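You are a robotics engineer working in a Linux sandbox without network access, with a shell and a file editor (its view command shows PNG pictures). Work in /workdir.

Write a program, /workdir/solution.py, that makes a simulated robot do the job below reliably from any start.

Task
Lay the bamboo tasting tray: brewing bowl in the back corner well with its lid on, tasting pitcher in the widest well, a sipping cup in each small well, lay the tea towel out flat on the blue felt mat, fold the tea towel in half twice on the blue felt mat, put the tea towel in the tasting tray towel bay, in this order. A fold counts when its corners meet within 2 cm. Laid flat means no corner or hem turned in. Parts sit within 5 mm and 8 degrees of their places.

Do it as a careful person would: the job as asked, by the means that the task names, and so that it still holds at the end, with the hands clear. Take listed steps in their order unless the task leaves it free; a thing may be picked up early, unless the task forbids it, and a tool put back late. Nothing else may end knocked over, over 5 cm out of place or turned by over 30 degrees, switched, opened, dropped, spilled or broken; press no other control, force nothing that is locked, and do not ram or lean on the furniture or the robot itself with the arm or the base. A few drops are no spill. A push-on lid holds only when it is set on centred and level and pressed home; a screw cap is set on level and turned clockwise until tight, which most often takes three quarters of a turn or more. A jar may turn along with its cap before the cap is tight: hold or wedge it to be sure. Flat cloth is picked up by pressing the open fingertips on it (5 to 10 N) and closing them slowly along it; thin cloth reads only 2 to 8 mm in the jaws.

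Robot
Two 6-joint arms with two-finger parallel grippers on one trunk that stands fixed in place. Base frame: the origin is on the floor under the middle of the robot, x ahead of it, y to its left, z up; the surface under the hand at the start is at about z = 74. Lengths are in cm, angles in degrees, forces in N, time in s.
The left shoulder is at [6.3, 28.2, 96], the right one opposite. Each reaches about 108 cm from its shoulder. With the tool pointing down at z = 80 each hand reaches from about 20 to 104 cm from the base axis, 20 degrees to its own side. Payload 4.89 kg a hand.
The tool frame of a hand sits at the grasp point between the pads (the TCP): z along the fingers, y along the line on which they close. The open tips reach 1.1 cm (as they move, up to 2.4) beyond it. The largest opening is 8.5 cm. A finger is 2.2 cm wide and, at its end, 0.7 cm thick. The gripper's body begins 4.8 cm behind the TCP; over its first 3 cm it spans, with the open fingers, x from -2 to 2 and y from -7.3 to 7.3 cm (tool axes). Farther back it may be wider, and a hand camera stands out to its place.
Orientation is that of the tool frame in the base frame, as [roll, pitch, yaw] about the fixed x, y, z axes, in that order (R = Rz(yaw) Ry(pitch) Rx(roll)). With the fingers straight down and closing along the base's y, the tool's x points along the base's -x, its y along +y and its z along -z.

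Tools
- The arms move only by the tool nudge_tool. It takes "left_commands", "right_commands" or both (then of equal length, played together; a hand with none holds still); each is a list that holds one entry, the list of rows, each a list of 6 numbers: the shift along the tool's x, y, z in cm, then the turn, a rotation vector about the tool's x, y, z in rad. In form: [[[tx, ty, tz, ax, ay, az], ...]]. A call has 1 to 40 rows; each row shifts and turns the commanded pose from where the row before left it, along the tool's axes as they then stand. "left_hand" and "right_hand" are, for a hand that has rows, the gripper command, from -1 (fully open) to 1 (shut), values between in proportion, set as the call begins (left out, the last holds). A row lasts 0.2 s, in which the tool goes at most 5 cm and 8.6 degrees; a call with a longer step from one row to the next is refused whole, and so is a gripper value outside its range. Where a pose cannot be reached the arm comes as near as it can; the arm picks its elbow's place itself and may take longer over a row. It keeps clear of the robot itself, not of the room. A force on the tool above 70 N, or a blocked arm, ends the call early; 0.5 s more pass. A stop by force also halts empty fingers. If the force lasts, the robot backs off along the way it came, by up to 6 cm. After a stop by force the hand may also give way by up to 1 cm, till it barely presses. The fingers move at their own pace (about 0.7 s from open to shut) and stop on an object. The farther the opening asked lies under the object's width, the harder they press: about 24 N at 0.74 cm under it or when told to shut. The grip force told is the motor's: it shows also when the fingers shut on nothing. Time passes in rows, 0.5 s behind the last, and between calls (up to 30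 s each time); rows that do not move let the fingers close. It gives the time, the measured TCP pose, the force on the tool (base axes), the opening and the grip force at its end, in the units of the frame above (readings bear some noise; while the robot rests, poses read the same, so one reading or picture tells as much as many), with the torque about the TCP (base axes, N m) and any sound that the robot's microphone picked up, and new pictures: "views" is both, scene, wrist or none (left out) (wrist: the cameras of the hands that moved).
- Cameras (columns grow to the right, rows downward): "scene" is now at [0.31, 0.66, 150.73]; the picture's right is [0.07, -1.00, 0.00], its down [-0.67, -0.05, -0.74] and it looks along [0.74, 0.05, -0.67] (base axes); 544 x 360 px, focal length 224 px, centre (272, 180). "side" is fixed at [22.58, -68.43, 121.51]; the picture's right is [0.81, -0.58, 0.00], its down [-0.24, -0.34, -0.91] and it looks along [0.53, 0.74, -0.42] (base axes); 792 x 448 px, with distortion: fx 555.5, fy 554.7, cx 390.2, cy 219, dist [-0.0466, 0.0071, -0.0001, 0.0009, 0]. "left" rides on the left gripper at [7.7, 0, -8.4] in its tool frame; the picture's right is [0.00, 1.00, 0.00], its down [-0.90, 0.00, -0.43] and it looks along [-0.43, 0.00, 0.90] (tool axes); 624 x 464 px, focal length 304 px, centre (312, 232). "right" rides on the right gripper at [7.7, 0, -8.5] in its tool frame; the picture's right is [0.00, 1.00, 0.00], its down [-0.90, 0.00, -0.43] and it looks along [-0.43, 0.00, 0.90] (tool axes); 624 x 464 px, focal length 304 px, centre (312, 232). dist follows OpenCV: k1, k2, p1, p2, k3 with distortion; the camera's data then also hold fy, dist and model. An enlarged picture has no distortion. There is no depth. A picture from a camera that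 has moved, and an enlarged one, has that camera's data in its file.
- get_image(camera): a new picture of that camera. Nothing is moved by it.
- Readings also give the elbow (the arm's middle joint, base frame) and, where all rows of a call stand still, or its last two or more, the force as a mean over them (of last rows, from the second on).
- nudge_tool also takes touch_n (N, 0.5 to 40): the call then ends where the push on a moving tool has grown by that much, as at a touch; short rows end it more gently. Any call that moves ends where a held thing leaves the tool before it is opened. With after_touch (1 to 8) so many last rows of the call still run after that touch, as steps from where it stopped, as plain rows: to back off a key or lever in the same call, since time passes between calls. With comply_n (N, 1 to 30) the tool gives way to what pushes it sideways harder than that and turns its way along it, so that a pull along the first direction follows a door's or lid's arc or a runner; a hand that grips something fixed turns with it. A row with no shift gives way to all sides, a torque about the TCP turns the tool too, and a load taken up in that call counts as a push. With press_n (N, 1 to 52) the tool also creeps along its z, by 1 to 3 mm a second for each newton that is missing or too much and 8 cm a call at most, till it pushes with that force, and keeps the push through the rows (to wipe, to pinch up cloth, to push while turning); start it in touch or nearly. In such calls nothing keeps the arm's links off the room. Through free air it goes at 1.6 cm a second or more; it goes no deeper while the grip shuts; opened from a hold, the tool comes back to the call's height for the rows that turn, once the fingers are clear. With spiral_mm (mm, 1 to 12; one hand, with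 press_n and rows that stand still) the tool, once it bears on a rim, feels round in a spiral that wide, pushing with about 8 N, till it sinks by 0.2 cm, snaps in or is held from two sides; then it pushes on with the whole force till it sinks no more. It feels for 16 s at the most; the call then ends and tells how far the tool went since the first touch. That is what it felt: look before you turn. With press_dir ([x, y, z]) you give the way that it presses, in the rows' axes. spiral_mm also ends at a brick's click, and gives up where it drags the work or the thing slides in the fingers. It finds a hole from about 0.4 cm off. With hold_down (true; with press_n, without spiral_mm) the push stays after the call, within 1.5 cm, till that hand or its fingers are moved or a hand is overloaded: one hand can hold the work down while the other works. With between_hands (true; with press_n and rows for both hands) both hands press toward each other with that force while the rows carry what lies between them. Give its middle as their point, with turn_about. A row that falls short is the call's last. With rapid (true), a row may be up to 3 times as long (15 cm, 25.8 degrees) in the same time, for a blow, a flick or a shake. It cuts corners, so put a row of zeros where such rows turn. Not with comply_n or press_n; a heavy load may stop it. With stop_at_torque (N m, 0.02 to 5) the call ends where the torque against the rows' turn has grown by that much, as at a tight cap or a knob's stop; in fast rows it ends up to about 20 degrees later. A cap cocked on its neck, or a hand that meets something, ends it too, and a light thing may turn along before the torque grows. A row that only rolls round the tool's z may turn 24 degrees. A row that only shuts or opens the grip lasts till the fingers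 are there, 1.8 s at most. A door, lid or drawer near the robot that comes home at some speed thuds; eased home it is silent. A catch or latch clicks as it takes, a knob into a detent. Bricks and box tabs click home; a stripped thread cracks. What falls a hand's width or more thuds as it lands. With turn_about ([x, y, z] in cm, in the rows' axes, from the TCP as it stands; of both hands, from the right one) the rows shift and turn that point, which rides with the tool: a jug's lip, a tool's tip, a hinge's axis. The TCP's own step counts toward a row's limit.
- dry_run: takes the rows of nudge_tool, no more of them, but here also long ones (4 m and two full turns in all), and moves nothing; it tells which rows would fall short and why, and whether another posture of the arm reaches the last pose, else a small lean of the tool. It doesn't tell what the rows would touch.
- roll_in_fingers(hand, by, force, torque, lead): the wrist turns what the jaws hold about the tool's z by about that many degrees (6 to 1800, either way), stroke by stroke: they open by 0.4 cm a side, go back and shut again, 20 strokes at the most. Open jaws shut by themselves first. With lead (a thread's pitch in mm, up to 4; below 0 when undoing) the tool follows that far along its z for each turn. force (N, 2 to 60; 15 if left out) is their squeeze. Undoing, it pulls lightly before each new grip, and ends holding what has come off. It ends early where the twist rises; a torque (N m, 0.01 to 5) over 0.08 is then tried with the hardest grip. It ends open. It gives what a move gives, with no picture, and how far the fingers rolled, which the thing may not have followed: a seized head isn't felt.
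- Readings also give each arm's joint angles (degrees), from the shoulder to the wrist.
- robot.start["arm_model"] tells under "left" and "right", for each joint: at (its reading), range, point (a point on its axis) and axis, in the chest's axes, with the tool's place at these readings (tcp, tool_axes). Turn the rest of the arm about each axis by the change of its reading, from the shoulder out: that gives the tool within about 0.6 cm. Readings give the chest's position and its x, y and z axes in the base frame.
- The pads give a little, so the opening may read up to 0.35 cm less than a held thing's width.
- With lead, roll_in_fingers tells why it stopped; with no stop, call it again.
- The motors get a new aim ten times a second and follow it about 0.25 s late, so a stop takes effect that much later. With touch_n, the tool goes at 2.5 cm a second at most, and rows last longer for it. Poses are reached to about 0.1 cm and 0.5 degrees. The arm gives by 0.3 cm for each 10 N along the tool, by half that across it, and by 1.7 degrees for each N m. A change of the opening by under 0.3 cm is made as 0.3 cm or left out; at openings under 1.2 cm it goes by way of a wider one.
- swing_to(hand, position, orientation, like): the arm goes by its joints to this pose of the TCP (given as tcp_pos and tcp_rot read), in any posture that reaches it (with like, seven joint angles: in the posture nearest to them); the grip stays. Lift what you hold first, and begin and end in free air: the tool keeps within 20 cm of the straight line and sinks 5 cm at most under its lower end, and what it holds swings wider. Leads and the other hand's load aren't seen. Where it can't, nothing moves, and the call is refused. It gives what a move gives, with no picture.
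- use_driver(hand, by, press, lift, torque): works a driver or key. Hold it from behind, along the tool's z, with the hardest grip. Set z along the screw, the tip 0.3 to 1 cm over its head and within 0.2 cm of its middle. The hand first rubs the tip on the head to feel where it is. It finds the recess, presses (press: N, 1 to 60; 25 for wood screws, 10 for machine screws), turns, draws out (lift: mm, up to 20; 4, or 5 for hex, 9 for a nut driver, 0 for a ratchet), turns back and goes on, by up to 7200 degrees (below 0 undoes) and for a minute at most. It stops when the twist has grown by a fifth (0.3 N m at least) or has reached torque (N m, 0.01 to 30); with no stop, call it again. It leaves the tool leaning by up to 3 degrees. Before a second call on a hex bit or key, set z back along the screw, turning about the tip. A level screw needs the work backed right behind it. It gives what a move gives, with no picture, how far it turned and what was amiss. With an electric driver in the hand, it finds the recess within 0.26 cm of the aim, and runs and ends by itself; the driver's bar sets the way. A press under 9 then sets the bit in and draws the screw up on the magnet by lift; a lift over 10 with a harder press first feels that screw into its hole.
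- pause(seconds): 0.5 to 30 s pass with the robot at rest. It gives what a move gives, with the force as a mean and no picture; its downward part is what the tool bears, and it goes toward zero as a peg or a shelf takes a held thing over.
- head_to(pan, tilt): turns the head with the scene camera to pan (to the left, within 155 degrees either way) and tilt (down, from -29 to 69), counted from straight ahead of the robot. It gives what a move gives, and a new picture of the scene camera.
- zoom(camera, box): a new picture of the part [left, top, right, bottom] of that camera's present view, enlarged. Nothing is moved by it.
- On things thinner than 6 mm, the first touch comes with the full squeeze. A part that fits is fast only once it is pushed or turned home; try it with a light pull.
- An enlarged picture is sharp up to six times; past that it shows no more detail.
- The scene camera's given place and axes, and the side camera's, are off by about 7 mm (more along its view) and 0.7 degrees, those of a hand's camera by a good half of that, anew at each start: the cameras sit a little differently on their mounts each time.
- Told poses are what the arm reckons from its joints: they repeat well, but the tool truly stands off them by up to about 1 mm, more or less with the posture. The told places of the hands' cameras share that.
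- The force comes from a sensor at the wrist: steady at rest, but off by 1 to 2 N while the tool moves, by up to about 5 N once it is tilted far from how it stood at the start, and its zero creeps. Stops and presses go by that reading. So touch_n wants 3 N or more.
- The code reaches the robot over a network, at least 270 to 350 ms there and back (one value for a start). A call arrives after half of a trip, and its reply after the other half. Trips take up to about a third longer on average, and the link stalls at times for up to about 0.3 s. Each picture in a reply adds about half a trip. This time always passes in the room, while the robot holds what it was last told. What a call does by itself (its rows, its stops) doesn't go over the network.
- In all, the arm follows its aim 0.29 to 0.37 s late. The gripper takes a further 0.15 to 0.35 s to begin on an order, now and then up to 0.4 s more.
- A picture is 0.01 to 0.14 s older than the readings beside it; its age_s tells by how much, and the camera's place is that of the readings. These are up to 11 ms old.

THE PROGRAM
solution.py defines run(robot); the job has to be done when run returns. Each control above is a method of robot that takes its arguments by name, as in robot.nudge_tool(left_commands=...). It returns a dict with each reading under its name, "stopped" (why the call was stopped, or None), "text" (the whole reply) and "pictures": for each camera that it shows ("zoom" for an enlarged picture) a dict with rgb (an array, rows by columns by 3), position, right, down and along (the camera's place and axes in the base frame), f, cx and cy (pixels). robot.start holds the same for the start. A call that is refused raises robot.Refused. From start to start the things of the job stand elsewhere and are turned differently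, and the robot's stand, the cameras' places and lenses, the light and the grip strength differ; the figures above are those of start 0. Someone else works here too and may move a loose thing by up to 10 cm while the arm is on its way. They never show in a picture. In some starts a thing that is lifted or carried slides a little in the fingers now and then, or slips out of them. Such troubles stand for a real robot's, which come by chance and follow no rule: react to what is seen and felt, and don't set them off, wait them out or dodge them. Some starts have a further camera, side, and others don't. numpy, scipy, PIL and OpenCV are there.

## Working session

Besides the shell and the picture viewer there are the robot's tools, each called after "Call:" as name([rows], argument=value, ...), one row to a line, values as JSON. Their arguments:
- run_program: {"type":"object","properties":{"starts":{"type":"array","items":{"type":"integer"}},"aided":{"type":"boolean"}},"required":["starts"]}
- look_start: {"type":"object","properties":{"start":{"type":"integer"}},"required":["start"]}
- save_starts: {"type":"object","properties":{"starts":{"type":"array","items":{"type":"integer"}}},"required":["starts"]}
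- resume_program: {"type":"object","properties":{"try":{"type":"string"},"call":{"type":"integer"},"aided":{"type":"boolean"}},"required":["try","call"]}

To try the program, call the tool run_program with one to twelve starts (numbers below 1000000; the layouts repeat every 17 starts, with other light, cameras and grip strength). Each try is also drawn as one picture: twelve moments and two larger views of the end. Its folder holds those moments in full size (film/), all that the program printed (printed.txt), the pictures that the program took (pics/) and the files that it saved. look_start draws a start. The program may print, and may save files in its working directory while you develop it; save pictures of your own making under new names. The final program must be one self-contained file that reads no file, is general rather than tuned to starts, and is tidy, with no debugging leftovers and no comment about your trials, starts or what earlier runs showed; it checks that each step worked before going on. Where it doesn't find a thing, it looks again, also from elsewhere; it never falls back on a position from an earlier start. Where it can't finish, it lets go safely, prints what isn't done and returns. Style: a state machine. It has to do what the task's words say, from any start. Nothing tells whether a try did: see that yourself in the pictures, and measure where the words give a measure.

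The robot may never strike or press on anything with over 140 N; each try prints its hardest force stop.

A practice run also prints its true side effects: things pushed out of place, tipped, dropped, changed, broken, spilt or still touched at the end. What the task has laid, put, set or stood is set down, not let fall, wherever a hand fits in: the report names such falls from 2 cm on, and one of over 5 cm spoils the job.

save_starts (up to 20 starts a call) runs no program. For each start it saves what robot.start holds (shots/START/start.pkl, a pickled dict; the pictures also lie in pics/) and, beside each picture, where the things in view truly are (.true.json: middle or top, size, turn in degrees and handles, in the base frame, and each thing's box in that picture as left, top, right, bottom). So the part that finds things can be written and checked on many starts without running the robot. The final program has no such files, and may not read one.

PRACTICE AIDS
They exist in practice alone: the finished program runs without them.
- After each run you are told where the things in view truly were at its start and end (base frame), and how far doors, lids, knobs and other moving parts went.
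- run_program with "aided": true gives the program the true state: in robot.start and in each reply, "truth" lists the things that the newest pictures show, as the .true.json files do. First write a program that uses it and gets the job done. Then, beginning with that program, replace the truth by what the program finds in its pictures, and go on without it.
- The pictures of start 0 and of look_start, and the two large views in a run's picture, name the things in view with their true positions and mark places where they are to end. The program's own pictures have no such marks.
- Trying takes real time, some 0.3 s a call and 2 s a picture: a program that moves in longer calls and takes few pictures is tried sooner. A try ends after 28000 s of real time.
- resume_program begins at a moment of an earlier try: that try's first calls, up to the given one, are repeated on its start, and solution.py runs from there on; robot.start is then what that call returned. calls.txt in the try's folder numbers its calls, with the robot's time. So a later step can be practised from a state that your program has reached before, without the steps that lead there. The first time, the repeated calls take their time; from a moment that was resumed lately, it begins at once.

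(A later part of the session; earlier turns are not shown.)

```bash
cd /workdir && cat src/p5_towel.py src/p6_cloth.py
```

```text
# ---------------------------------------------------------------- seeing the towel

TOWEL_SIZE = np.array([27.4, 29.6])


@dataclass
class Corner:
    """A tip of the towel's outline, the two ways along the outline, and how likely it is a free corner."""
    point: np.ndarray
    onward: np.ndarray
    back: np.ndarray
    score: float
    index: int = 0
    features: tuple = ()


def outward(onward):
    """The normal that points out of an anticlockwise outline."""
    return np.array([onward[1], -onward[0]])


class Towel:
    """The towel's anticlockwise outline, from pictures taken from above."""
    STEP = 0.25

    def __init__(self, views, near, z=MAT_Z + 0.15):
        self.patch = patch = Patch(near, 36.0, 0.12)
        clear = np.array([patch.seen(view, view.clear, z) > 0.99 for view in views])
        red = np.array([patch.seen(view, view.coloured(RED), z) > 0.5 for view in views])
        mask = ndimage.binary_closing((red | ~clear).all(0) & clear.any(0), iterations=2)
        labels, count = ndimage.label(ndimage.binary_opening(ndimage.binary_fill_holes(mask), iterations=2))
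        blots = [blot for blot in (labels == k + 1 for k in range(count)) if blot.sum() * patch.step ** 2 > 80]
        if not blots:
            raise Trouble("the towel is not to be seen")
        self.mask = mask = min(blots, key=lambda blot: dist(patch.points[blot].mean(0), near))
        self.area = mask.sum() * patch.step ** 2
        self.whole = (ndimage.binary_dilation(mask, iterations=4) & ~ndimage.binary_erosion(clear.any(0))).sum() < 30
        self.centre = patch.points[mask].mean(0)
        self.shades = [np.where(seen & mask, np.log(patch.seen(view, view.rgb, z).mean(-1) + 0.02), np.nan)
                       for view, seen in zip(views, clear)]
        pixels = max(cv2.findContours(mask.T.astype(np.uint8), cv2.RETR_EXTERNAL, cv2.CHAIN_APPROX_NONE)[0], key=len)
        loop = ndimage.gaussian_filter1d(patch.place(pixels[:, 0]), 1.5, axis=0, mode="wrap")
        if cv2.contourArea(loop.astype(np.float32), oriented=True) < 0:
            loop = loop[::-1]
        way = np.r_[0, np.cumsum(np.linalg.norm(np.roll(loop, -1, 0) - loop, axis=1))]
        self.outline = np.column_stack([np.interp(np.arange(0, way[-1], self.STEP), way[:-1], part, period=way[-1])
                                        for part in loop.T])
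        self.box = Rect.around(self.outline)

    def rim(self, point, normal):
        """The point, moved along the normal onto the outline close to it; None if there is none."""
        offsets = self.outline - point
        beyond = offsets @ normal
        close = (np.abs(offsets @ outward(normal)) < 1.1) & (np.abs(beyond) < 3.5)
        return point + np.percentile(beyond[close], 80) * normal if close.any() else None

    @cached_property
    def corners(self):
        """The outline's tips."""
        points = self.outline @ (1, 1j)
        bend = np.angle((np.roll(points, -8) - points) / (points - np.roll(points, 8)), deg=True)
        tips = np.nonzero((bend > 30) & (bend == ndimage.maximum_filter1d(bend, 17, mode="wrap")))[0]
        return [replace(self.corner(np.roll(points, -tip)), index=tip) for tip in tips]

    def corner(self, points):
        """Judge the tip at the first of these points: a free corner is square, sharp, straight and evenly lit."""
        arms, middles, wobble = [], [], 0.0
        for arm in (points[3:20], points[-3:-20:-1]):
            along = np.polyfit(np.arange(len(arm)), arm, 1)[0]
            arms.append(along / abs(along))
            middles.append(arm.mean())
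            wobble += ((arm - arm.mean()) / arms[-1]).imag.std()
        angle = np.angle(arms[1] / arms[0], deg=True) % 360
        meet = middles[0] + arms[0] * ((middles[1] - middles[0]) / arms[1]).imag / (arms[0] / arms[1]).imag
        blunt = abs(meet - points[0])
        point, onward, back = (np.array([v.real, v.imag]) for v in (meet if blunt < 0.6 else points[0], *arms))
        inside = (np.linalg.norm(self.patch.points - point, axis=-1) < 5) & self.inner
        patches = [shade[inside][np.isfinite(shade[inside])] for shade in self.shades]
        uneven = max([np.ptp(np.percentile(values, (2, 98))) for values in patches if len(values) > 20], default=1.0)
        score = np.exp(-((angle - 90) / 25) ** 2 - (wobble / 0.3) ** 2 - (blunt / 1.2) ** 2 - (uneven / 0.5) ** 2)
        return Corner(point, onward, back, score, 0, (angle, wobble, blunt, uneven))

    @cached_property
    def inner(self):
        return ndimage.binary_erosion(self.mask, iterations=3)

    def hems(self):
        """Pairs of tips in anticlockwise order, each with the likelihood that they are the ends of one hem."""
        pairs = []
        for first, second in permutations(self.corners, 2):
            span = dist(first.point, second.point)
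            way = (second.index - first.index) % len(self.outline) * self.STEP
            if 13 < span < TOWEL_SIZE[1] + 1.5 and way < len(self.outline) * self.STEP / 2:
                shape = (max(TOWEL_SIZE[0] - span, 0) / 9) ** 2 + ((way - span) / 6) ** 2
                pairs.append(((first.score + 0.08) * (second.score + 0.08) * np.exp(-shape), first, second))
        return sorted(pairs, key=lambda pair: -pair[0])

    @cached_property
    def quad(self):
        """The outline's points that lie farthest into the corners of its box, anticlockwise from the far right."""
        return np.array([self.outline[np.argmax(self.box.local(self.outline) @ signs)]
                         for signs in ((1, -1), (1, 1), (-1, 1), (-1, -1))])

    @cached_property
    def sides(self):
        return np.linalg.norm(np.roll(self.quad, -1, 0) - self.quad, axis=1)

    def bluntness(self):
        return np.array([min(self.corners, key=lambda corner: dist(corner.point, point)).features[2] for point in self.quad])

# ---------------------------------------------------------------- handling the towel

PINCH_FORCE = 7.0
HEM_OPENING, HEM_INSET = 3.6, 0.8
FOLD_INSET = 1.6
PINCH_ALONG = 1.6
RELEASE_OPENING = 5.5
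LAY_HEIGHT = 1.4
FLIP_WORTH = 0.25
FOLD_HEIGHT, FOLD_LEAN = 1.2, 20.0


def by_tips(tips, rotation, opening=0.0):
    """The tool's pose that puts the fingertips at a point."""
    return tips - tip_reach(opening) * rotation[:, 2], rotation


def as_paths(stations):
    """A list of poses for each hand, from a list of stations that each give all hands' poses."""
    return {hand: [station[hand] for station in stations] for hand in stations[0]}


def all_raised(poses, by):
    return {hand: raised(pose, by) for hand, pose in poses.items()}


def splay(span):
    """How far hands that close together lean apart, to leave room for the wrists."""
    return max(14.5 - span, 0.0) * 2.0


@dataclass
class Pinch:
    """Where a hand takes the cloth: the middle between the fingertips and the heading across which they close."""
    point: np.ndarray
    yaw: float
    lean: float
    pose: tuple
    opening: float


class Cloth:
    """Looking at the towel, pinching it and moving it, with one hand or both."""

    def __init__(self, body, mat):
        self.body, self.mat = body, mat

    def tips(self, hand):
        position, rotation = self.body.pose(hand)
        return position + tip_reach(self.body.opening(hand)) * rotation[:, 2]

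    def reaching(self, hand, tips, rotation):
        """The pose with shut fingertips at a point, leaning away from the arm's base as far as it has to."""
        arm = self.body.arm[hand]
        axis = np.cross(lifted(tips - arm.base, 0.0), UP)
        poses = (by_tips(tips, turn(axis, lean) @ rotation) for lean in range(0, 50, 2))
        return next((pose for pose in poses if arm.solve(*pose)["spare"] > 1.2), by_tips(tips, rotation))

    def look(self, near, z=MAT_Z + 0.15):
        """The towel as both hands see it from either side of a place."""
        body = self.body
        x, y = min(near[0], self.mat.centre[0]) - 2, near[1]
        poses = {hand: self.reaching(hand, np.array([x, y + 11 * SIDE[hand], TABLE_Z + 27]), tool_down(-90 * SIDE[hand]))
                 for hand in HANDS}
        body.travel_both(poses, opening=MAX_OPENING, settle=1)
        self.views = [body.look(hand) for hand in HANDS]
        return Towel(self.views, near, z)

    # ---- pinching

    def pinch_on_rim(self, hand, towel, point, normal, yaw, opening, inset, best_lean=0.0):
        """Open fingertips that far inside the cloth's rim, closing across the heading yaw; None if out of reach."""
        arm, rim = self.body.arm[hand], towel.rim(point, normal)
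        if rim is None:
            return None
        point = rim - inset * normal
        z = MAT_Z if self.mat.outside(point) < 1 else TABLE_Z
        for lean in sorted(range(-36, 37, 2), key=lambda lean: abs(lean - best_lean)):
            rotation = tool_down(yaw, lean)
            pose = by_tips(lifted(point, z + 1.1 * abs(rotation[2, 0])), rotation, opening)
            if all(arm.reaches(*raised(pose, by)) for by in (-0.5, 5.0)) and arm.solve(*pose)["spare"] > 0.7:
                return Pinch(point, yaw, lean, pose, opening)
        return None

    def take(self, pinches):
        """Press the open fingertips on the cloth and close them along it."""
        body, hands = self.body, list(pinches)
        body.move({hand: [raised(pinch.pose, 0.5)] for hand, pinch in pinches.items()}, step=0.5, touch_n=4)
        for _ in range(3):
            body.hold(hands, rows=4, press_n=PINCH_FORCE)
            if all(body.force(hand)[2] > PINCH_FORCE / 2 for hand in hands):
                break
        body.hold(hands, rows=2, opening=0.0, press_n=PINCH_FORCE)
        body.shift(hands, 0.6 * UP, step=0.4)
        for hand in hands:
            if self.holds(hand) and body.squeeze(hand) < 12:
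                body.hold([hand], opening=body.opening(hand) + 0.35)
                body.hold([hand], rows=2, opening=0.0)
        if not all(self.holds(hand) for hand in hands):
            raise Trouble("the fingers did not catch the towel")

    def holds(self, hand):
        return 0.05 < self.body.opening(hand) < 2.5 and self.body.squeeze(hand) > 1.5

    def carry(self, stations, step=2.2, settle=1):
        self.body.go(as_paths(stations), step=step, settle=settle)
        if not all(self.holds(hand) for hand in stations[0]):
            raise Trouble("the towel has left the fingers")

    def release(self, hands, away=np.zeros(3)):
        body = self.body
        body.hold(hands, rows=2, opening=RELEASE_OPENING)
        body.move({hand: [(body.position(hand) + by, body.rotation(hand)) for by in (away + UP, away + 8 * UP)]
                   for hand in hands}, step=2.0)

    # ---- spreading

    def abreast(self, middle, z, span, turns, line=90.0, lean=0.0, splays=None):
        """Both hands on a line of that heading from the right hand to the left one, leaning about it."""
        along = direction(line)
        return {hand: self.reaching(hand, lifted(middle + SIDE[hand] * span / 2 * along, MAT_Z + z),
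                                    turn(lifted(along, 0.0), lean) @ tool_down(line + turns[hand], splays[hand] if splays else splay(span)))
                for hand in HANDS}

    def lift_stations(self, pinches, turns):
        left, right = (pinches[hand].point for hand in HANDS)
        middle, span, line = (left + right) / 2, dist(left, right) - 0.5, heading(left - right)
        return [self.abreast(middle + share * (self.mat.centre - middle), 6 + 25 * share, span, turns,
                             line + share * wrap(90 - line)) for share in np.linspace(0, 1, 5)]

    def lay_stations(self, span, turns):
        """The hanging towel touches down beyond the mat's middle and is drawn out towards the robot."""
        return [self.abreast(self.mat.centre + (x, 0), z, span, turns)
                for x, z in ((22, 29), (17, 23), (-10.5, 5), (-14.2, LAY_HEIGHT))]

    def plan_spread(self, towel, shunned=()):
        """The best hem to lift the towel by, as each hand's pinch and its turn against the hem."""
        best = (0.0, None, None)
        for merit, first, second in towel.hems():
            ends = [(first.point + PINCH_ALONG * first.onward, outward(first.onward), heading(first.onward)),
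                    (second.point + PINCH_ALONG * second.back, -outward(second.back), heading(second.back))]
            for flipped, halves in product((False, True), product((0, 180), repeat=2)):
                worth = merit * (FLIP_WORTH if flipped else 1.0) * 0.97 ** (sum(halves) / 180)
                if worth <= best[0]:
                    continue
                pinches = {hand: self.pinch_on_rim(hand, towel, point, normal, yaw + half, HEM_OPENING, HEM_INSET)
                           for hand, (point, normal, yaw), half in zip(HANDS, ends[::-1] if flipped else ends, halves)}
                if None in pinches.values():
                    continue
                turns = {"left": 180 + halves[0], "right": halves[1]}
                poses = {hand: pinch.pose for hand, pinch in pinches.items()}
                stations = [poses, *self.lift_stations(pinches, turns), *self.lay_stations(26.0, turns)]
                if self.body.is_free(as_paths(stations), start=all_raised(poses, 5)):
                    best = (worth, pinches, turns)
        if best[1] is None:
            raise Trouble("no way to take the towel")
        return best[1:]

    def pull(self):
        """How hard the towel draws the hands together."""
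        self.body.hold(HANDS, rows=3)
        return (self.body.force("right") - self.body.force("left"))[1] / 2

    def stretch(self, turns):
        """Part the hands till the hem between them is just taut; gives their distance."""
        span, slack = dist(self.tips("left"), self.tips("right")), self.pull()
        while span < 31:
            span += 1.0
            self.carry([self.abreast(self.mat.centre, 31, span, turns)], step=0.4, settle=0)
            pull = self.pull() - slack
            if pull > 0.9:
                return span - pull / 2.2
        return span

    # ---- folding

    def plan_fold(self, towel, side, turns, opening):
        """Pinches at both ends of the line from the middle of a side of the towel to the middle of the opposite one."""
        corners = np.roll(towel.quad, -side, 0)
        ends = {"left": corners[:2].mean(0), "right": corners[2:].mean(0)}
        line = heading(ends["left"] - ends["right"])
        pinches = {hand: self.pinch_on_rim(hand, towel, end, SIDE[hand] * direction(line), line + turns[hand], opening,
                                           FOLD_INSET, splay(dist(*ends.values()) - 2 * FOLD_INSET))
                   for hand, end in ends.items()}
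        if None in pinches.values():
            raise Trouble("the towel is out of reach")
        return pinches

    def drape_stations(self, ends, turns, drop, goal, line, way, floor=MAT_Z):
        """Lift the towel by its fold line till it hangs, and draw it down sideways so that the line ends at the goal."""
        left, right = (ends[hand] for hand in HANDS)
        middle, span, start = (left + right)[:2] / 2, dist(left, right) - 0.3, heading(left - right)
        ahead, top = way * direction(line - 90), floor - MAT_Z + drop + 2.0
        above = goal - (drop + 5) * ahead
        stations = [self.abreast(middle, z, span, turns, start) for z in (max(end[2] for end in ends.values()) - MAT_Z + 1, top)]
        stations += [self.abreast(middle + share * (above - middle), top, span, turns, start + share * wrap(line - start))
                     for share in (0.25, 0.5, 0.75, 1.0)]
        return stations + [self.abreast(goal - back * ahead, floor - MAT_Z + z, span, turns, line, way * share * FOLD_LEAN)
                           for back, z, share in ((drop + 1, drop - 1.0, 0.0), (3.5, 3.5, 1.0), (0.0, FOLD_HEIGHT, 1.0))]
```

```bash
cd /workdir && cat dev/dbg.py dev/tw.py dev/common.py dev/fold1.py dev/e18.py
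```

```text
# ---- development helpers
import pickle, time, builtins, re
_T0 = time.time()
def log(*a):
    with open('log.txt', 'a') as f: f.write(' '.join(str(x) for x in a) + '\n')
def print(*a): log('PRINT', *a)
np.set_printoptions(precision=2, suppress=True, linewidth=200)
class Spy:
    def __init__(s, robot):
        s._r = robot; s.start = robot.start; s.Refused = robot.Refused; s.n = 0; s.truth = {}; s.tw = None; s.seen = {}; s._note(robot.start)
    def _note(s, r):
        for t in r.get('truth') or []:
            s.truth[t['name']] = t
            if 'centre' in t and t['name'] != 'tea towel':
                old = s.seen.setdefault(t['name'], [])
                key = [*t['centre'], t.get('tilt', 0) / 10]
                if s.n and old and 'shirt' not in t['name'] and min(np.linalg.norm(np.array(o) - key) for o in old) > 0.25: log('      MOVED', t['name'], t['centre'], t['yaw'], t.get('tilt'))
                old.append(key)
            if t['name'] == 'tea towel':
                if s.tw is None or t['own_corners'] != s.tw['own_corners']: log('      tw', t['own_corners'], t['top_z'], t['lies_open'])
                s.tw = t
    def __getattr__(s, name):
        f = getattr(s._r, name)
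        def g(**k):
            r = f(**k); s.n += 1; s.last = r
            if name == 'nudge_tool':
                hs = [h for h in ('left', 'right') if h + '_commands' in k]
                o = {a: b for a, b in k.items() if a in ('press_n', 'touch_n', 'spiral_mm')}
                log(f"  [{s.n} t={r['time_s']} {time.time()-_T0:.0f}s n={len(k[hs[0]+'_commands'][0])} {o or ''}]", *[f"{h[0]} {r[h+'_tcp_pos']} F{r[h+'_ft_force']} w={r[h+'_grip_width']} g={r[h+'_finger_force']}" for h in hs], (r['stopped'] or '')[:90])
                for l in r['text'].split('\n'):
                    if l.split(':')[0] not in r and not l.startswith('stopped'): log('      >', l[:200])
            elif name == 'dry_run': log(f"  [{s.n} dry]", r['text'][:200])
            elif name != 'get_image': log(f"  [{s.n} {name}]")
            else: log(f"  [{s.n} pic {k['camera']}]")
            s._note(r)
            return r
        return g
def which(robot):
    return int(np.argmin(np.linalg.norm(np.array([[70.15, 30.19, 101.57], [63.51, 34.08, 103.96], [52.51, 30.75, 98.34], [56.02, 32.42, 102.75], [63.52, 26.09, 102.34], [67.89, 40.35, 104.45], [52.42, 29.17, 98.96], [69.75, 31.92, 101.77], [66.79, 31.86, 104.71], [67.82, 31.49, 98.75], [56.86, 23.07, 106.98], [53.35, 32.15, 99.97], [59.67, 20.04, 105.21], [66.89, 32.83, 103.63], [65.36, 34.39, 104.49], [56.09, 25.23, 99.61], [64.35, 37.31, 106.19]]) - robot.start['left_tcp_pos'], axis=1)))

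def setup(robot, cal=True):
    r=Spy(robot); j=Job(r)
    for h in HANDS: j.body.gains.setdefault(h,np.ones(3))
    if cal:
        j.find_mat(); j.calibrate_cameras()
    else:
        j.mat=Rect(np.array([81,-5.5]),0.,np.array([36.,35.])); j.body.walls=j.mat.centre+(TABLE_BACK,TABLE_LEFT)+WALL_GAP
    log('CAL',{h:e.round(5).tolist() for h,e in j.body.camera_error.items()})
    return r,j,j.body,Cloth(j.body,j.mat)
def own(r): return np.array(r.tw['own_corners']) if r.tw else np.zeros((4,3))
def snap(r,c,t,name,marks=(),at=None,half=(22,24)):
    P=Patch(c.mat.centre if at is None else at,half,0.1); ims=[P.seen(v,v.rgb,MAT_Z) for v in c.views]; cl=[P.seen(v,v.clear,MAT_Z)[...,None] for v in c.views]
    im=np.clip(255*sum(i*k for i,k in zip(ims,cl))/np.maximum(sum(cl),1e-3),0,255).astype(np.uint8)[::-1,::-1,::-1].copy()
    def px(p): q=(np.asarray(p)[:2]-P.low)/P.step; return int(im.shape[1]-1-q[1]),int(im.shape[0]-1-q[0])
    for k,p in enumerate(own(r)): cv2.circle(im,px(p),4,(0,255,255),1)
    for k in t.corners: cv2.putText(im,'%.2f'%k.score,px(k.point),0,.5,(255,255,255),1); cv2.circle(im,px(k.point),2,(255,255,255),-1)
    for p in marks: cv2.drawMarker(im,px(p),(0,255,0),0,10,2)
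    if r.tw: cv2.putText(im,'%d%% z%.1f'%(100*r.tw['lies_open'],r.tw['top_z']),(5,im.shape[0]-8),0,.7,(0,255,255),2)
    cv2.imwrite('v_%03d_%s.png'%(r.n,name),im)
    log('LOOK',r.n,name,'area %.0f'%t.area,t.box.centre,round(t.box.yaw,1),t.box.size,t.sides,t.bluntness(),t.whole,'own',own(r).tolist(),r.tw and r.tw['lies_open'],r.tw and r.tw['top_z'])
def jaw(r,h,name):
    p=r.zoom(camera=h,box=[192,150,432,330])['pictures']['zoom']
    cv2.imwrite('j_%03d_%s_%s.png'%(r.n,name,h[0]),p['rgb'][...,::-1])
def true_tray(r):
    t=r.truth['bamboo tasting tray']; return Rect(np.array(t['centre'][:2]),t['yaw']+90,TRAY_SIZE)
import traceback
def isflat(t):
    return t.area>.95*TOWEL_SIZE.prod() and t.bluntness().max()<1.2
def hover(c,P): c.body.travel_both({h:raised(p.pose,5) for h,p in P.items()},opening=next(iter(P.values())).opening)
G_={}
def dev_hook(name,pinches):
    r,c=G_['r'],G_['c']; r.get_image(camera='left')
    log(name,{h:c.tips(h) for h in pinches},own(r).tolist())
def spread(r,c):
    b=c.body; near=np.array([77.4,-31.9])
    for it in range(5):
        t=c.look(near); near=t.centre
        if isflat(t) or it==4: snap(r,c,t,f'it{it}',at=near); break
        P,turns=c.plan_spread(t); snap(r,c,t,f'it{it}',[p.point for p in P.values()],at=near)
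        log('PLAN',{h:(p.point,round(p.yaw)) for h,p in P.items()},turns)
        try:
            hover(c,P); c.take(P); log('PINCH',[(b.opening(h),b.squeeze(h)) for h in HANDS])
            c.carry(c.lift_stations(P,turns),step=2.5); span=c.stretch(turns)
            near=c.mat.centre; c.carry(c.lay_stations(span,turns))
        except Trouble as e:
            log('TROUBLE',e,[(b.opening(h),b.squeeze(h)) for h in HANDS])
            if b.position('left')[2]>85: b.move(as_paths(c.lay_stations(22,turns)),step=2.5); near=c.mat.centre
        c.release(HANDS)
    return t
def gaps(r):
    O=own(r); return {f'{a}{b}':(round(dist(O[a,:2],O[b,:2]),1),round(dist(O[a],O[b]),1)) for a,b in combinations(range(4),2) if dist(O[a],O[b])<9}
def run(robot):
    try: run2(robot)
    except Exception: log('CRASH',traceback.format_exc()[-700:])
def scene(r,name):
    p=r.zoom(camera='scene',box=[200,100,380,235])['pictures']['zoom']
    cv2.imwrite('s_%03d_%s.png'%(r.n,name),p['rgb'][...,::-1])
def let_out(c,hands,op=2.6):
    b=c.body; b.hold(hands,rows=2,opening=op)
    b.move({h:[(b.position(h)-3*b.rotation(h)[:,2],b.rotation(h)),(b.position(h)-3*b.rotation(h)[:,2]+5*UP,b.rotation(h))] for h in hands},step=1.5)
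def tips(c): return {h:c.tips(h) for h in HANDS}
def jaws(r,name,hands=HANDS):
    for h in hands: jaw(r,h,name)
def drape(c,ends,turns,splays,drop,goal,line,way,floor=MAT_Z,drag=5,lean=15,height=1.3):
    left,right=(ends[h] for h in HANDS)
    middle,span,start=(left+right)[:2]/2,dist(left[:2],right[:2])-0.2,heading(left-right)
    ahead,top=way*direction(line-90),floor-MAT_Z+drop+2.5
    above=goal-(drop+drag)*ahead
    A=lambda m,z,l,ln=0.: c.abreast(m,z,span,turns,l,ln,splays)
    S=[A(middle,z,start) for z in (max(e[2] for e in ends.values())-MAT_Z+1,top)]
    S+=[A(middle+s*(above-middle),top,start+s*wrap(line-start)) for s in (.25,.5,.75,1.)]
    return S+[A(goal-back*ahead,floor-MAT_Z+z,line,way*s*lean) for back,z,s in ((drop+drag-4,drop-1.,0.),(3.5,3.5,1.),(0.,height,1.))]
def lay(r,c,S,name,pics=True):
    c.carry(S[:6],step=2.2); scene(r,name+'hang'); log('HANG',own(r).tolist(),r.tw['top_z'],list(tips(c).values()))
    c.carry(S[6:],step=1.2); r.get_image(camera='right'); log('LAID',own(r).tolist(),gaps(r),list(tips(c).values()))
    E={h:c.body.pose(h) for h in HANDS}; let_out(c,HANDS)
    if pics: jaws(r,name+'out')
    return E
def fold_pinches(c,t,turns,op,shift,insets,leans):
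    q=np.roll(t.quad,-1,0); ends={'left':q[:2].mean(0),'right':q[2:].mean(0)}; line=heading(ends['left']-ends['right'])
    return {h:c.pinch_on_rim(h,t,e+shift*direction(line-90),SIDE[h]*direction(line),line+turns[h],op,insets[h],leans[h]) for h,e in ends.items()}
def grab(c,name): b=c.body; log('GRAB',name,[(b.opening(h),b.squeeze(h)) for h in HANDS],list(tips(c).values()))
TT={'left':180,'right':0}; SP={'left':12,'right':12}
def side(r,name,point,half=14.):
    p=r.start['pictures'].get('side')
    if p is None: return
    q=(np.array(point)-p['position'])@np.column_stack([p['right'],p['down'],p['along']]); u=np.array([p['cx'],p['cy']])+p['f']*q[:2]/q[2]; w=p['f']*half/q[2]
    z=r.zoom(camera='side',box=[int(u[0]-w),int(u[1]-w*.65),int(u[0]+w),int(u[1]+w*.65)])['pictures']['zoom']
    cv2.imwrite('s_%03d_%s_side.png'%(r.n,name),z['rgb'][...,::-1])
def both(c,points,z,lean):
    l,rr=points['left'],points['right']
    return c.abreast((l+rr)/2,z,dist(l,rr),TT,heading(l-rr),lean,SP)
def near_end(t,depth):
    o=t.outline; x0=o[:,0].min(); o=o[o[:,0]<x0+depth]
    return {h:o[np.argmax(-o[:,0]+SIDE[h]*o[:,1])] for h in HANDS}
def fold_one(r,c,t):
    T={'left':180,'right':180}; q=t.quad; half=(TOWEL_SIZE[1] if t.box.size[0]>t.box.size[1] else TOWEL_SIZE[0])/2-.1
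    ends={'left':q[1]+half*unit(q[2]-q[1]),'right':q[0]+half*unit(q[3]-q[0])}; line=heading(ends['left']-ends['right'])
    P={h:c.pinch_on_rim(h,t,e,SIDE[h]*direction(line),line+T[h],4.,1.6,0) for h,e in ends.items()}
    hover(c,P); c.take(P); grab(c,'f0')
    S=drape(c,tips(c),T,None,half-2,c.mat.centre+(-2.5,5.5),180,1)
    c.carry(S[:6],step=2.2); c.carry(S[6:],step=1.2); r.get_image(camera='left'); log('LAID',own(r).tolist(),gaps(r))
    return S[-1]
def lower_tip(c,ys,x,z,lean,o):
    """poses with the lower fingertip's inner edge at x, z"""
    out={}
    for h,(p,rot) in both(c,{h:np.array([x,y]) for h,y in ys.items()},z-MAT_Z,lean).items():
        n=rot[:,1]*np.sign(rot[2,1]); out[h]=by_tips(p+tip_reach(0)*rot[:,2]+o/2*n,rot,o)
    return out

def overhangs(c,t):
    """outline at the table's edge: y of each side, and how far the near end stands out there"""
    edge=c.mat.centre[0]+TABLE_FRONT; O=t.outline; K={}; V={}
    for h in HANDS:
        xs=np.arange(edge+2,edge+9); ys=[(O[np.abs(O[:,0]-x)<.3,1]*SIDE[h]).max()*SIDE[h] for x in xs if (np.abs(O[:,0]-x)<.3).any()]; xs=xs[len(xs)-len(ys):]
        K[h]=np.polyval(np.polyfit(xs,ys,1),edge-1) if len(xs)>5 else ys[-1]
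        V[h]=edge-O[np.abs(O[:,1]-(K[h]-SIDE[h]*2.3))<1.1,0].min()
    return K,V
def clamp(r,c,t,name,walk,lean=-75,o=6.,want=2.8):
    b=c.body; edge=c.mat.centre[0]+TABLE_FRONT; K,V=overhangs(c,t)
    ys={h:K[h]-SIDE[h]*2.3 for h in HANDS}; L=lambda x,z,ln=lean: lower_tip(c,ys,edge+x,TABLE_Z+z,ln,o)
    b.travel_both(L(-4,10,lean/2),opening=o)
    why=b.move(as_paths([L(-4.2,0),L(-3.2,-3.3)]),step=3.)
    if why: log('SHORT',why,b.state['text'][-400:])
    log('IN',b.move(as_paths([L(-.55,-3.3),L(-.55,.9)]),step=1.,touch_n=8)); jaws(r,name+'open',['right'])
    b.hold(HANDS,rows=2,opening=0.); grab(c,name); r.get_image(camera='right'); log('HELD',own(r).tolist(),V)
    b.shift(HANDS,np.array([-.6,0,-1.3]),step=.7)
    bite={h:V[h]-.7 for h in HANDS}; more={h:float(np.clip(want-bite[h],0,2.)) for h in HANDS}
    for hs in ([['right'],['left']] if walk else [HANDS]):
        b.hold(hs,opening=1.4); b.move({h:[(b.position(h)+more[h]*b.rotation(h)[:,2],b.rotation(h))] for h in hs},step=.5); b.hold(hs,rows=2,opening=0.)
    grab(c,name+'deep'); jaws(r,name+'deep',['right']); log('DEEP',own(r).tolist(),more)
    return K,{h:bite[h]+more[h] for h in HANDS}
def slide_out(c):
    b=c.body; b.hold(HANDS,rows=2,opening=1.5)
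    b.move({h:[(b.position(h)+d,b.rotation(h)) for d in ((-3.6,0,.4),(-5,0,3),(-5,0,9))] for h in HANDS},step=1.)
def fold_two(r,c,t,length,walk):
    b=c.body; edge=c.mat.centre[0]+TABLE_FRONT
    K,bite=clamp(r,c,t,'f1',walk); pts={h:c.tips(h)[:2] for h in HANDS}; free=length-np.mean(list(bite.values())); half=free-length/2; log('BITE',bite)
    off={h:np.array([bite[h]-.3,pts[h][1]-K[h]]) for h in HANDS}; mid=np.mean([p[0] for p in pts.values()])
    at=lambda x,z,ln: both(c,{h:np.array([x+bite[h]*0,pts[h][1]]) for h in HANDS},z,ln)
    c.carry([at(edge+2,5,-70),at(edge+5,15,-35),at(edge+7,free+2.5,0),at(edge+4.5,free+1.5,0)],step=2.); r.get_image(camera='right'); log('HANG',own(r).tolist(),[round(c.tips(h)[2],1) for h in HANDS])
    c.carry([at(edge+8,free-3,0),at(edge+free,11,8),at(edge+free+3.,10,8),at(edge+free-2.5,half-.5,-5)],step=1.5)
    c.views=[b.look(h) for h in HANDS]; t=Towel(c.views,np.array([edge+15,pts['left'][1]-5])); B=near_end(t,6); log('MID',B,off,gaps(r))
    G={h:B[h]+off[h] for h in HANDS}; mid=(G['left']+G['right'])/2; span=dist(pts['left'],pts['right']); line=heading(G['left']-G['right'])
    A=lambda back,z,ln: c.abreast(mid+back*direction(line-90),z,span,TT,line,ln,SP)
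    c.carry([A(half*.45,half*.72,-25),A(1.6,4.2,-48),A(.1,1.9,-62)],step=1.2); slide_out(c)
def push(r,c,t,by,kind):
    b=c.body; O=t.outline; y=t.centre[1]
    far=lambda y: np.percentile(O[(np.abs(O[:,1]-y)<1)&(O[:,0]>t.centre[0]),0],80)
    if kind in('one','lean'):
        G_['j'].park('left'); o=MAX_OPENING; xs=[far(y+4.6),far(y-4.6)]; yaw=heading((xs[0]-xs[1],9.2))-90; ln=0 if kind=='one' else 20
        def P(d,z,s=0):
            pose=by_tips(np.array([np.mean(xs)+1.1+d-s*np.mean(list(by.values())),y,0]),tool_down(yaw*(1-s),ln),o)
            return {'right':raised(pose,MAT_Z+z-gripper_points(*pose,o)[:,2].min())}
    else:
        o,ln=(0.,-15) if kind=='two' else (0.,5)
        def P(d,z,s=0):
            out=both(c,{h:np.array([far(y+4.2*SIDE[h])+.8+d-s*by[h],y+4.2*SIDE[h]]) for h in HANDS},0,ln)
            return {h:raised(p,MAT_Z+z-gripper_points(*p,o)[:,2].min()) for h,p in out.items()}
    if len(P(0,0))==1: b.travel('right',P(1.6,5)['right'],opening=o)
    else: b.travel_both(P(1.6,5),opening=o)
    b.move(as_paths([P(1.6,1.)]),step=2); b.move(as_paths([P(1.6,.08)]),step=.4,touch_n=3)
    b.move(as_paths([P(0,.1),P(0,.1,.5)]),step=.6); side(r,'push',(t.centre[0]-4,y,75.5)); b.move(as_paths([P(0,.1,1)]),step=.6); b.move(as_paths([P(2,.5,1),P(2,7,1)]),step=1.5)
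def stow(r,c,j,t,kind,walk):
    b=c.body; edge=c.mat.centre[0]+TABLE_FRONT; length=t.box.size[0]-.3
    for k in range(3):
        K,V=overhangs(c,t); log('OVER',V)
        if min(V.values())>1.7: break
        push(r,c,t,{h:2.4-V[h]+.8 for h in HANDS},kind)
        t=c.look(np.array([edge+2,t.centre[1]])); snap(r,c,t,'pushed',half=(28,22)); log('GAPSp',gaps(r),own(r).tolist())
    K,bite=clamp(r,c,t,'bay',walk); pts={h:c.tips(h)[:2] for h in HANDS}; free=length-np.mean(list(bite.values())); span=dist(pts['left'],pts['right'])
    at=lambda x,z,ln: both(c,{h:np.array([x,pts[h][1]]) for h in HANDS},z,ln)
    bay=bay_of(true_tray(r)); A=lambda x,z,ln: c.abreast(bay.at(x,0),z,span,TT,bay.yaw+90,ln,{'left':4,'right':20}); end=length/2-free+.5
    c.carry([at(edge+2,5,-70),at(edge+6,free+5,-15),A(7,free+5,-10),A(7,free+2,-10)],step=2.); side(r,'bayhang',(*bay.at(7,0),82)); log('HANG2',own(r).tolist(),gaps(r))
    c.carry([A(6,free+.4,-15),A(3,free-2.5,-25),A(end+1.8,4.5,-45),A(end,2.5,-52)],step=1.2); slide_out(c)
    t=c.look(bay.centre,BAY_Z+.5); snap(r,c,t,'bay',at=bay.centre,half=(28,22)); log('GAPS2',gaps(r),bay.local(own(r)).round(1).tolist())
def regrip(r,c,t,by):
    b=c.body; q=t.quad; u=unit(q[1]-q[2]); n=-outward(u); T={'left':180,'right':180}
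    P={h:c.pinch_on_rim(h,t,p,n,heading(-u)+180,3.0,.6) for h,p in (('left',q[2]+1.9*u),('right',q[1]-1.9*u))}
    hover(c,P); c.take(P); grab(c,'re'); b.shift(HANDS,.4*UP,step=.5); b.shift(HANDS,np.array([-by,0,0]),step=1.); let_out(c,HANDS)
def run2(robot):
    v=which(robot); r,j,b,c=setup(robot); G_.update(r=r,c=c,j=j); r.head_to(pan=-4,tilt=48)
    mode=['keep','keep','regrip'][v%3]; kind=['one','lean','two','back'][v%4]; walk=v//2%2==0 if v<4 or v>7 else v%2==0
    log("VARIANT",mode,kind,'walk' if walk else 'adv'); edge=c.mat.centre[0]+TABLE_FRONT
    t=spread(r,c)
    if not isflat(t): return
    length=t.sides[0]+.8
    E=fold_one(r,c,t)
    if mode=='keep': b.shift(HANDS,np.array([edge-3.0+1.6-c.tips('left')[0],0,0]),step=1.)
    let_out(c,HANDS)
    if mode!='keep':
        t=c.look(c.mat.centre); log('GAPS0',gaps(r)); regrip(r,c,t,t.quad[2:,0].mean()-(edge-2.8))
    t=c.look(np.array([edge+6,c.mat.centre[1]])); snap(r,c,t,'edge',half=(28,22)); log('GAPS0b',gaps(r))
    fold_two(r,c,t,length,walk)
    t=c.look(c.mat.centre-(7,0)); snap(r,c,t,'fold1',half=(28,22)); log('GAPS1',gaps(r),own(r).tolist())
    stow(r,c,j,t,kind,walk)
```

```bash
cd /workdir && cat src/p2_mat.py src/p3_tray.py
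```

```text
# ---------------------------------------------------------------- the mat and the cameras

def largest(mask):
    """The largest connected part of a mask."""
    labels, count = ndimage.label(mask)
    return labels == 1 + np.argmax(np.bincount(labels.ravel(), minlength=2)[1:]) if count else labels > 0


def mat_outline(view):
    """Pixels on the mat's edge, where it borders on the bare table."""
    mat = ndimage.binary_fill_holes(largest(ndimage.binary_opening(view.coloured(BLUE) * view.clear > 0, iterations=2)))
    if mat.sum() < 2000:
        return np.zeros((0, 2))
    light = cv2.GaussianBlur(view.rgb[..., 0], (0, 0), 0.8)
    dark, bright = ndimage.minimum_filter(light, 9), ndimage.maximum_filter(light, 9)
    rim = ndimage.binary_dilation(mat, iterations=3) & ~ndimage.binary_erosion(mat, iterations=3)
    hidden = (view.clear == 0) | (view.coloured(RED) + view.coloured(BAMBOO) > 0)
    rim &= (bright > 1.6 * dark) & ~ndimage.binary_dilation(hidden, iterations=5, border_value=1)
    level = light - (dark + bright) / 2
    points = []
    for step in np.eye(2, dtype=int):
        following = np.roll(level, -step[::-1], (0, 1))
        rows, columns = np.nonzero(rim & (level * following < 0))
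        share = level[rows, columns] / (level - following)[rows, columns]
        points.append(np.column_stack([columns, rows]) + 0.5 + share[:, None] * step)
    return np.vstack(points)


def calibrate(views, near):
    """A camera's mounting error and the mat, from the mat's outline in views with different headings."""
    outlines = [mat_outline(view)[::3] for view in views]
    guess = rough_place(views, BLUE, MAT_Z, Rect(near, 0.0, np.full(2, 60.0)), 7.0)
    if guess is None or min(map(len, outlines)) < 50:
        return None

    def misses(p):
        """The outline's distances from the rectangle, as angles of view."""
        mat = Rect(p[6:8], p[8], p[9:])
        moved = [view.shifted(p) for view in views]
        return np.concatenate([mat.outside(view.on_plane(pixels, MAT_Z)) / (view.position[2] - MAT_Z)
                               for view, pixels in zip(moved, outlines)])

    def cost(p, tolerance):
        fit = tolerance * np.tanh(misses(p) / tolerance)
        return np.r_[fit / 0.0007 * np.sqrt(8 * len(views) / len(fit)), p[:3] / 0.5, p[3:6] / 0.007]

    p = np.r_[np.zeros(6), guess.centre, guess.yaw, guess.size]
    for tolerance in (0.03, 0.01, 0.003):
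        p = least_squares(cost, p, args=(tolerance,), x_scale="jac").x
    if np.percentile(np.abs(misses(p)), 60) > 0.003:
        return None
    return p[:6], Rect(p[6:8], p[8], p[9:])


# ---------------------------------------------------------------- the tray and the tea things

@dataclass(frozen=True)
class Kind:
    """A round tea thing: its circular edges as (radius, height), and where the pads take it."""
    name: str
    count: int
    radius: float
    height: float
    edges: tuple
    grip_width: float
    bite: float
    blue: bool = False


BOWL = Kind("brewing bowl", 1, 3.2, 4.8, ((3.2, 4.8), (2.97, 4.8)), 6.35, 2.0)
LID = Kind("lid", 1, 3.25, 2.58, ((3.23, 0.72), (1.02, 2.58), (0.82, 2.58)), 2.0, 0.82)
PITCHER = Kind("tasting pitcher", 1, 2.6, 4.8, ((2.51, 4.8), (2.2, 4.8)), 5.0, 2.2)
CUP = Kind("sipping cup", 2, 2.4, 2.75, ((2.36, 2.65), (2.06, 2.7)), 4.75, 1.7, blue=True)
KINDS = (BOWL, LID, PITCHER, CUP)

TRAY_SIZE = np.array([21.6, 35.6])
TRAY_WALL = 0.6
RIM_Z, DECK_Z, WELL_Z, BAY_Z = TABLE_Z + 2.2, TABLE_Z + 1.8, TABLE_Z + 1.3, TABLE_Z + 0.6
DECK_EDGE = 3.5
LID_SEAT = 4.2
LEAST_SCORE = 0.29
LEAST_SAMENESS = 0.4
HOVER = 10.0
# The wells in the tray's axes, in the order in which they are filled, with their radii.
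WELLS = ((BOWL, (5.0, 13.5), 2.15), (PITCHER, (5.0, 6.8), 2.6), (CUP, (-5.0, 13.5), 1.85), (CUP, (-5.0, 6.8), 1.85))


@dataclass
class Thing:
    kind: Kind
    foot: np.ndarray
    score: float = 1.0

    @property
    def top(self):
        return self.foot[2] + self.kind.height

    def clearance(self, points):
        return float(np.maximum(np.linalg.norm(points[:, :2] - self.foot[:2], axis=1) - self.kind.radius,
                                points[:, 2] - self.top).min())


class Patch:
    """A horizontal grid onto which pictures are laid; its first index runs along x."""

    def __init__(self, centre, half, step):
        self.step = step
        count = 2 * np.round(np.broadcast_to(half, 2) / step).astype(int) + 1
        self.low = np.asarray(centre, float)[:2] - step * (count // 2)
        self.points = self.place(np.moveaxis(np.indices(count), 0, -1))
        self.known_edges = {}

    def place(self, index):
        return self.low + self.step * np.asarray(index, float)

    def seen(self, view, image, z):
        return view.sample(image, lifted(self.points, z))

    def edges(self, views, z):
        """Edges at height z, summed over the views: their doubled angles as complex numbers, and the views' count."""
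        if z in self.known_edges:
            return self.known_edges[z]
        field, count = 0, 0
        for view in views:
            image = cv2.GaussianBlur(self.seen(view, view.rgb, z), (0, 0), 0.06 / self.step)
            slope = (cv2.Sobel(image, -1, 0, 1) + 1j * cv2.Sobel(image, -1, 1, 0)) / (8 * self.step)
            strongest = cv2.dilate((np.abs(slope) ** 2).mean(-1), np.ones((2 * round(0.12 / self.step) + 1,) * 2))
            faint = 0.25 * (image.mean(-1) + 0.1)
            clear = cv2.erode(self.seen(view, view.clear, z), np.ones((7, 7)))
            field = field + clear * (slope ** 2).mean(-1) / (strongest + faint ** 2)
            count = count + clear
        self.known_edges[z] = field, count
        return field, count

    def ring_fit(self, edges, radius):
        """For every centre, how well the edges follow a circle of that radius, from -1 to 1."""
        offset = Patch((0, 0), radius + 2 * self.step, self.step).points @ (1, 1j)
        ring = np.maximum(1 - np.abs(np.abs(offset) - radius) / self.step, 0)
        ring /= ring.sum()
        spokes = ring * np.exp(2j * np.angle(offset))
        field, count = edges
        fit = correlate(field.real, spokes.real) + correlate(field.imag, spokes.imag)
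        return fit / np.maximum(correlate(count, ring), 0.7)

    def peak(self, field):
        """The place of a field's highest value, between the grid's points."""
        index = np.array(np.unravel_index(np.argmax(field), field.shape))
        around = np.pad(field, 1, mode="edge")[index[0]:index[0] + 3, index[1]:index[1] + 3]
        lines = np.array([around[:, 1], around[1]])
        return self.place(index + (lines[:, 2] - lines[:, 0]) / (2 * lines @ (-1, 2, -1) + 1e-6))


def correlate(field, kernel):
    return cv2.filter2D(field.astype(np.float32), -1, kernel, borderType=cv2.BORDER_CONSTANT)


def likeness(patch, views, kind, foot_z):
    """For every place of the patch, how much the pictures look like that thing standing there."""
    weights = np.sqrt([radius for radius, _ in kind.edges])
    fit = np.average([patch.ring_fit(patch.edges(views, foot_z + height), radius)
                      for radius, height in kind.edges], 0, weights)
    radius, height = kind.edges[0]
    right, count = 0, 0
    for view in views:
        colour = view.coloured(BLUE) if kind.blue else (view.hsv[..., 1] < 0.22).astype(np.float32)
        right = right + patch.seen(view, colour * view.clear, foot_z + height)
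        count = count + patch.seen(view, view.clear, foot_z + height)
    disc = (np.linalg.norm(Patch((0, 0), radius, patch.step).points, axis=-1) < radius).astype(np.float32)
    return fit * np.clip(correlate(right, disc) / (0.6 * correlate(count, disc) + 1), 0, 1)


def locate(views, kind, foot, reach):
    """The best match for a thing of this kind within reach of a place."""
    patch = Patch(foot, reach + kind.radius + 0.5, 0.06)
    field = likeness(patch, views, kind, foot[2]) * (np.abs(patch.points - foot[:2]).max(-1) <= reach)
    return Thing(kind, lifted(patch.peak(field), foot[2]), float(field.max()))


def find_things(views, area, tray, mat):
    """The tea things that stand upright in an area, on the table, the mat or the tray."""
    table = Patch(area.centre, area.size / 2, 0.12)
    deck, bay = (Patch(tray.at(0, middle), 13.0, 0.12) for middle in (10.5, -6.8))
    floors = [(table, TABLE_Z, tray.outside(table.points) > 1, KINDS),
              (deck, WELL_Z, tray.outside(deck.points) < 0, KINDS),
              (deck, WELL_Z + LID_SEAT, tray.outside(deck.points) < 0, [LID]),
              (bay, BAY_Z, bay_of(tray).outside(bay.points) < 0, KINDS)]
    matches = []
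    for patch, z, where, kinds in floors:
        for kind in kinds:
            field = likeness(patch, views, kind, z) * where
            for xy in patch.place(np.argwhere((field > 0.2) & (field == ndimage.maximum_filter(field, 25)))):
                matches.append(locate(views, kind, lifted(xy, MAT_Z if mat.outside(xy) < 0 else z), 0.5))
    things = []
    for match in sorted(matches, key=lambda thing: -thing.score):
        if (match.score > LEAST_SCORE and sum(thing.kind is match.kind for thing in things) < match.kind.count
                and all(dist(thing.foot[:2], match.foot[:2]) > 4.2 or stacked(thing, match) for thing in things)):
            things.append(match)
    return things


def spout_heading(views, pitcher):
    """The heading in which the bright rim bulges outward."""
    angles = np.arange(0.0, 360.0, 2.0)
    points = lifted(pitcher.foot[:2] + np.multiply.outer([2.25, 2.62, 2.95], direction(angles).T), pitcher.top)
    bulge = sum((view.sample(view.rgb, points).mean(-1).T @ (-0.7, 1, -0.3)) * view.sample(view.clear, points).min(0)
                for view in views)
    return angles[np.argmax(ndimage.gaussian_filter1d(bulge, 3, mode="wrap"))]


def sameness(before, after, thing):
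    """How alike a held thing looks in two pictures of the hand's camera; it falls if the thing slides."""
    rim = before.project(lifted(thing.foot[:2] + thing.kind.radius * direction(np.arange(0, 360, 15)).T, thing.top))
    inside = cv2.fillConvexPoly(np.zeros(before.clear.shape), cv2.convexHull(rim.astype(np.int32)), 1.0) * before.clear
    details = [np.tanh(cv2.Laplacian(cv2.GaussianBlur(np.log(view.rgb.mean(-1) + 0.05), (0, 0), 2.0), -1) / 0.005)
               for view in (before, after)]
    return np.corrcoef(*(detail[inside > 0] for detail in details))[0, 1]


def bay_of(tray):
    near = TRAY_WALL - TRAY_SIZE[1] / 2
    return Rect(tray.at(0, (near + DECK_EDGE) / 2), tray.yaw,
                np.array([TRAY_SIZE[0] - 2 * TRAY_WALL, DECK_EDGE - near]))


def tray_clearance(tray, points):
    beside = np.maximum(tray.outside(points), -bay_of(tray).outside(points))
    return float(np.maximum(beside, points[:, 2] - RIM_Z + 0.6).min())


def stacked(first, second):
    return {first.kind, second.kind} == {BOWL, LID} and abs(first.foot[2] - second.foot[2]) > LID_SEAT - 1


def tray_edges():
    """Points on the tray's edges in its own axes, with the edges' normals, by height."""
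    def outline(half):
        along = np.linspace(-0.95, 0.95, 24)
        return [(point * half, normal) for side in (-1, 1) for t in along
                for point, normal in ((np.array([side, t]), 0.0), (np.array([t, side]), 90.0))]

    deck = [(np.add(centre, radius * direction(angle)), angle)
            for _, centre, radius in WELLS for angle in range(0, 360, 15)]
    deck += [(np.array([x, DECK_EDGE]), 90.0) for x in np.linspace(-9, 9, 24)]
    return {RIM_Z: outline(TRAY_SIZE / 2) + outline(TRAY_SIZE / 2 - TRAY_WALL), DECK_Z: deck}


def rough_place(views, colour, z, area, narrowest):
    """The rectangle round the largest stretch of a colour in an area, leaving out narrow parts."""
    patch = Patch(area.centre, area.size / 2, 0.4)
    votes = sum(patch.seen(view, view.coloured(colour) * view.clear, z) for view in views)
    count = sum(patch.seen(view, view.clear, z) for view in views)
    brush = np.ones((round(narrowest / patch.step),) * 2)
    mask = largest(ndimage.binary_opening(ndimage.binary_closing(votes > 0.5 * count + 0.01), brush))
    return Rect.around(patch.points[mask]) if mask.sum() * patch.step ** 2 > 150 else None


def fit_tray(views, guess, reach):
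    """The tray's pose that suits the pictures' edges best near a guess, and how well it does."""
    patch = Patch(guess.centre, 21 + reach, 0.08)
    layers = [(patch.edges(views, z), np.array([point for point, _ in model]) @ (1, 1j),
               np.radians([normal for _, normal in model])) for z, model in tray_edges().items()]

    def fit(poses):
        spin = np.exp(1j * np.radians(poses[:, 2:]))
        total = seen = 0
        for (field, count), points, normals in layers:
            at = points * spin + (poses[:, :2] @ (1, 1j))[:, None]
            index = np.round((np.dstack([at.real, at.imag]) - patch.low) / patch.step).astype(int)
            index = tuple(np.clip(index, 0, len(field) - 1).transpose(2, 0, 1))
            total = total + (field[index] * np.exp(-2j * normals) / spin ** 2).real.sum(1)
            seen = seen + count[index].sum(1)
        return total / np.maximum(seen, 150)

    best = np.r_[guess.centre, guess.yaw]
    for span, steps in ((reach, round(reach / 0.14)), (0.2, 5)):
        line = np.linspace(-span, span, 2 * steps + 1)
        poses = best + np.array(list(product(line, line, 3 * line)))
        scores = np.concatenate([fit(part) for part in np.array_split(poses, 1 + len(poses) // 2000)])
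        best = poses[np.argmax(scores)]
    return Rect(best[:2], best[2], TRAY_SIZE), scores.max()


def find_tray(views, area, last_seen):
    """The tray, with the deck at the end that its second axis points to."""
    if last_seen is not None:
        tray, score = fit_tray(views, last_seen, 0.45)
        if score > 1.3 * LEAST_SCORE:
            return tray
    rough = rough_place(views, BAMBOO, RIM_Z, area, 1.2)
    if rough is None:
        return None
    yaw = rough.yaw + (90 if rough.size[0] > rough.size[1] else 0)
    tray, score = max((fit_tray(views, Rect(rough.centre, yaw + flip, TRAY_SIZE), 1.4) for flip in (0, 180)),
                      key=lambda result: result[1])
    return tray if score > LEAST_SCORE else None
```

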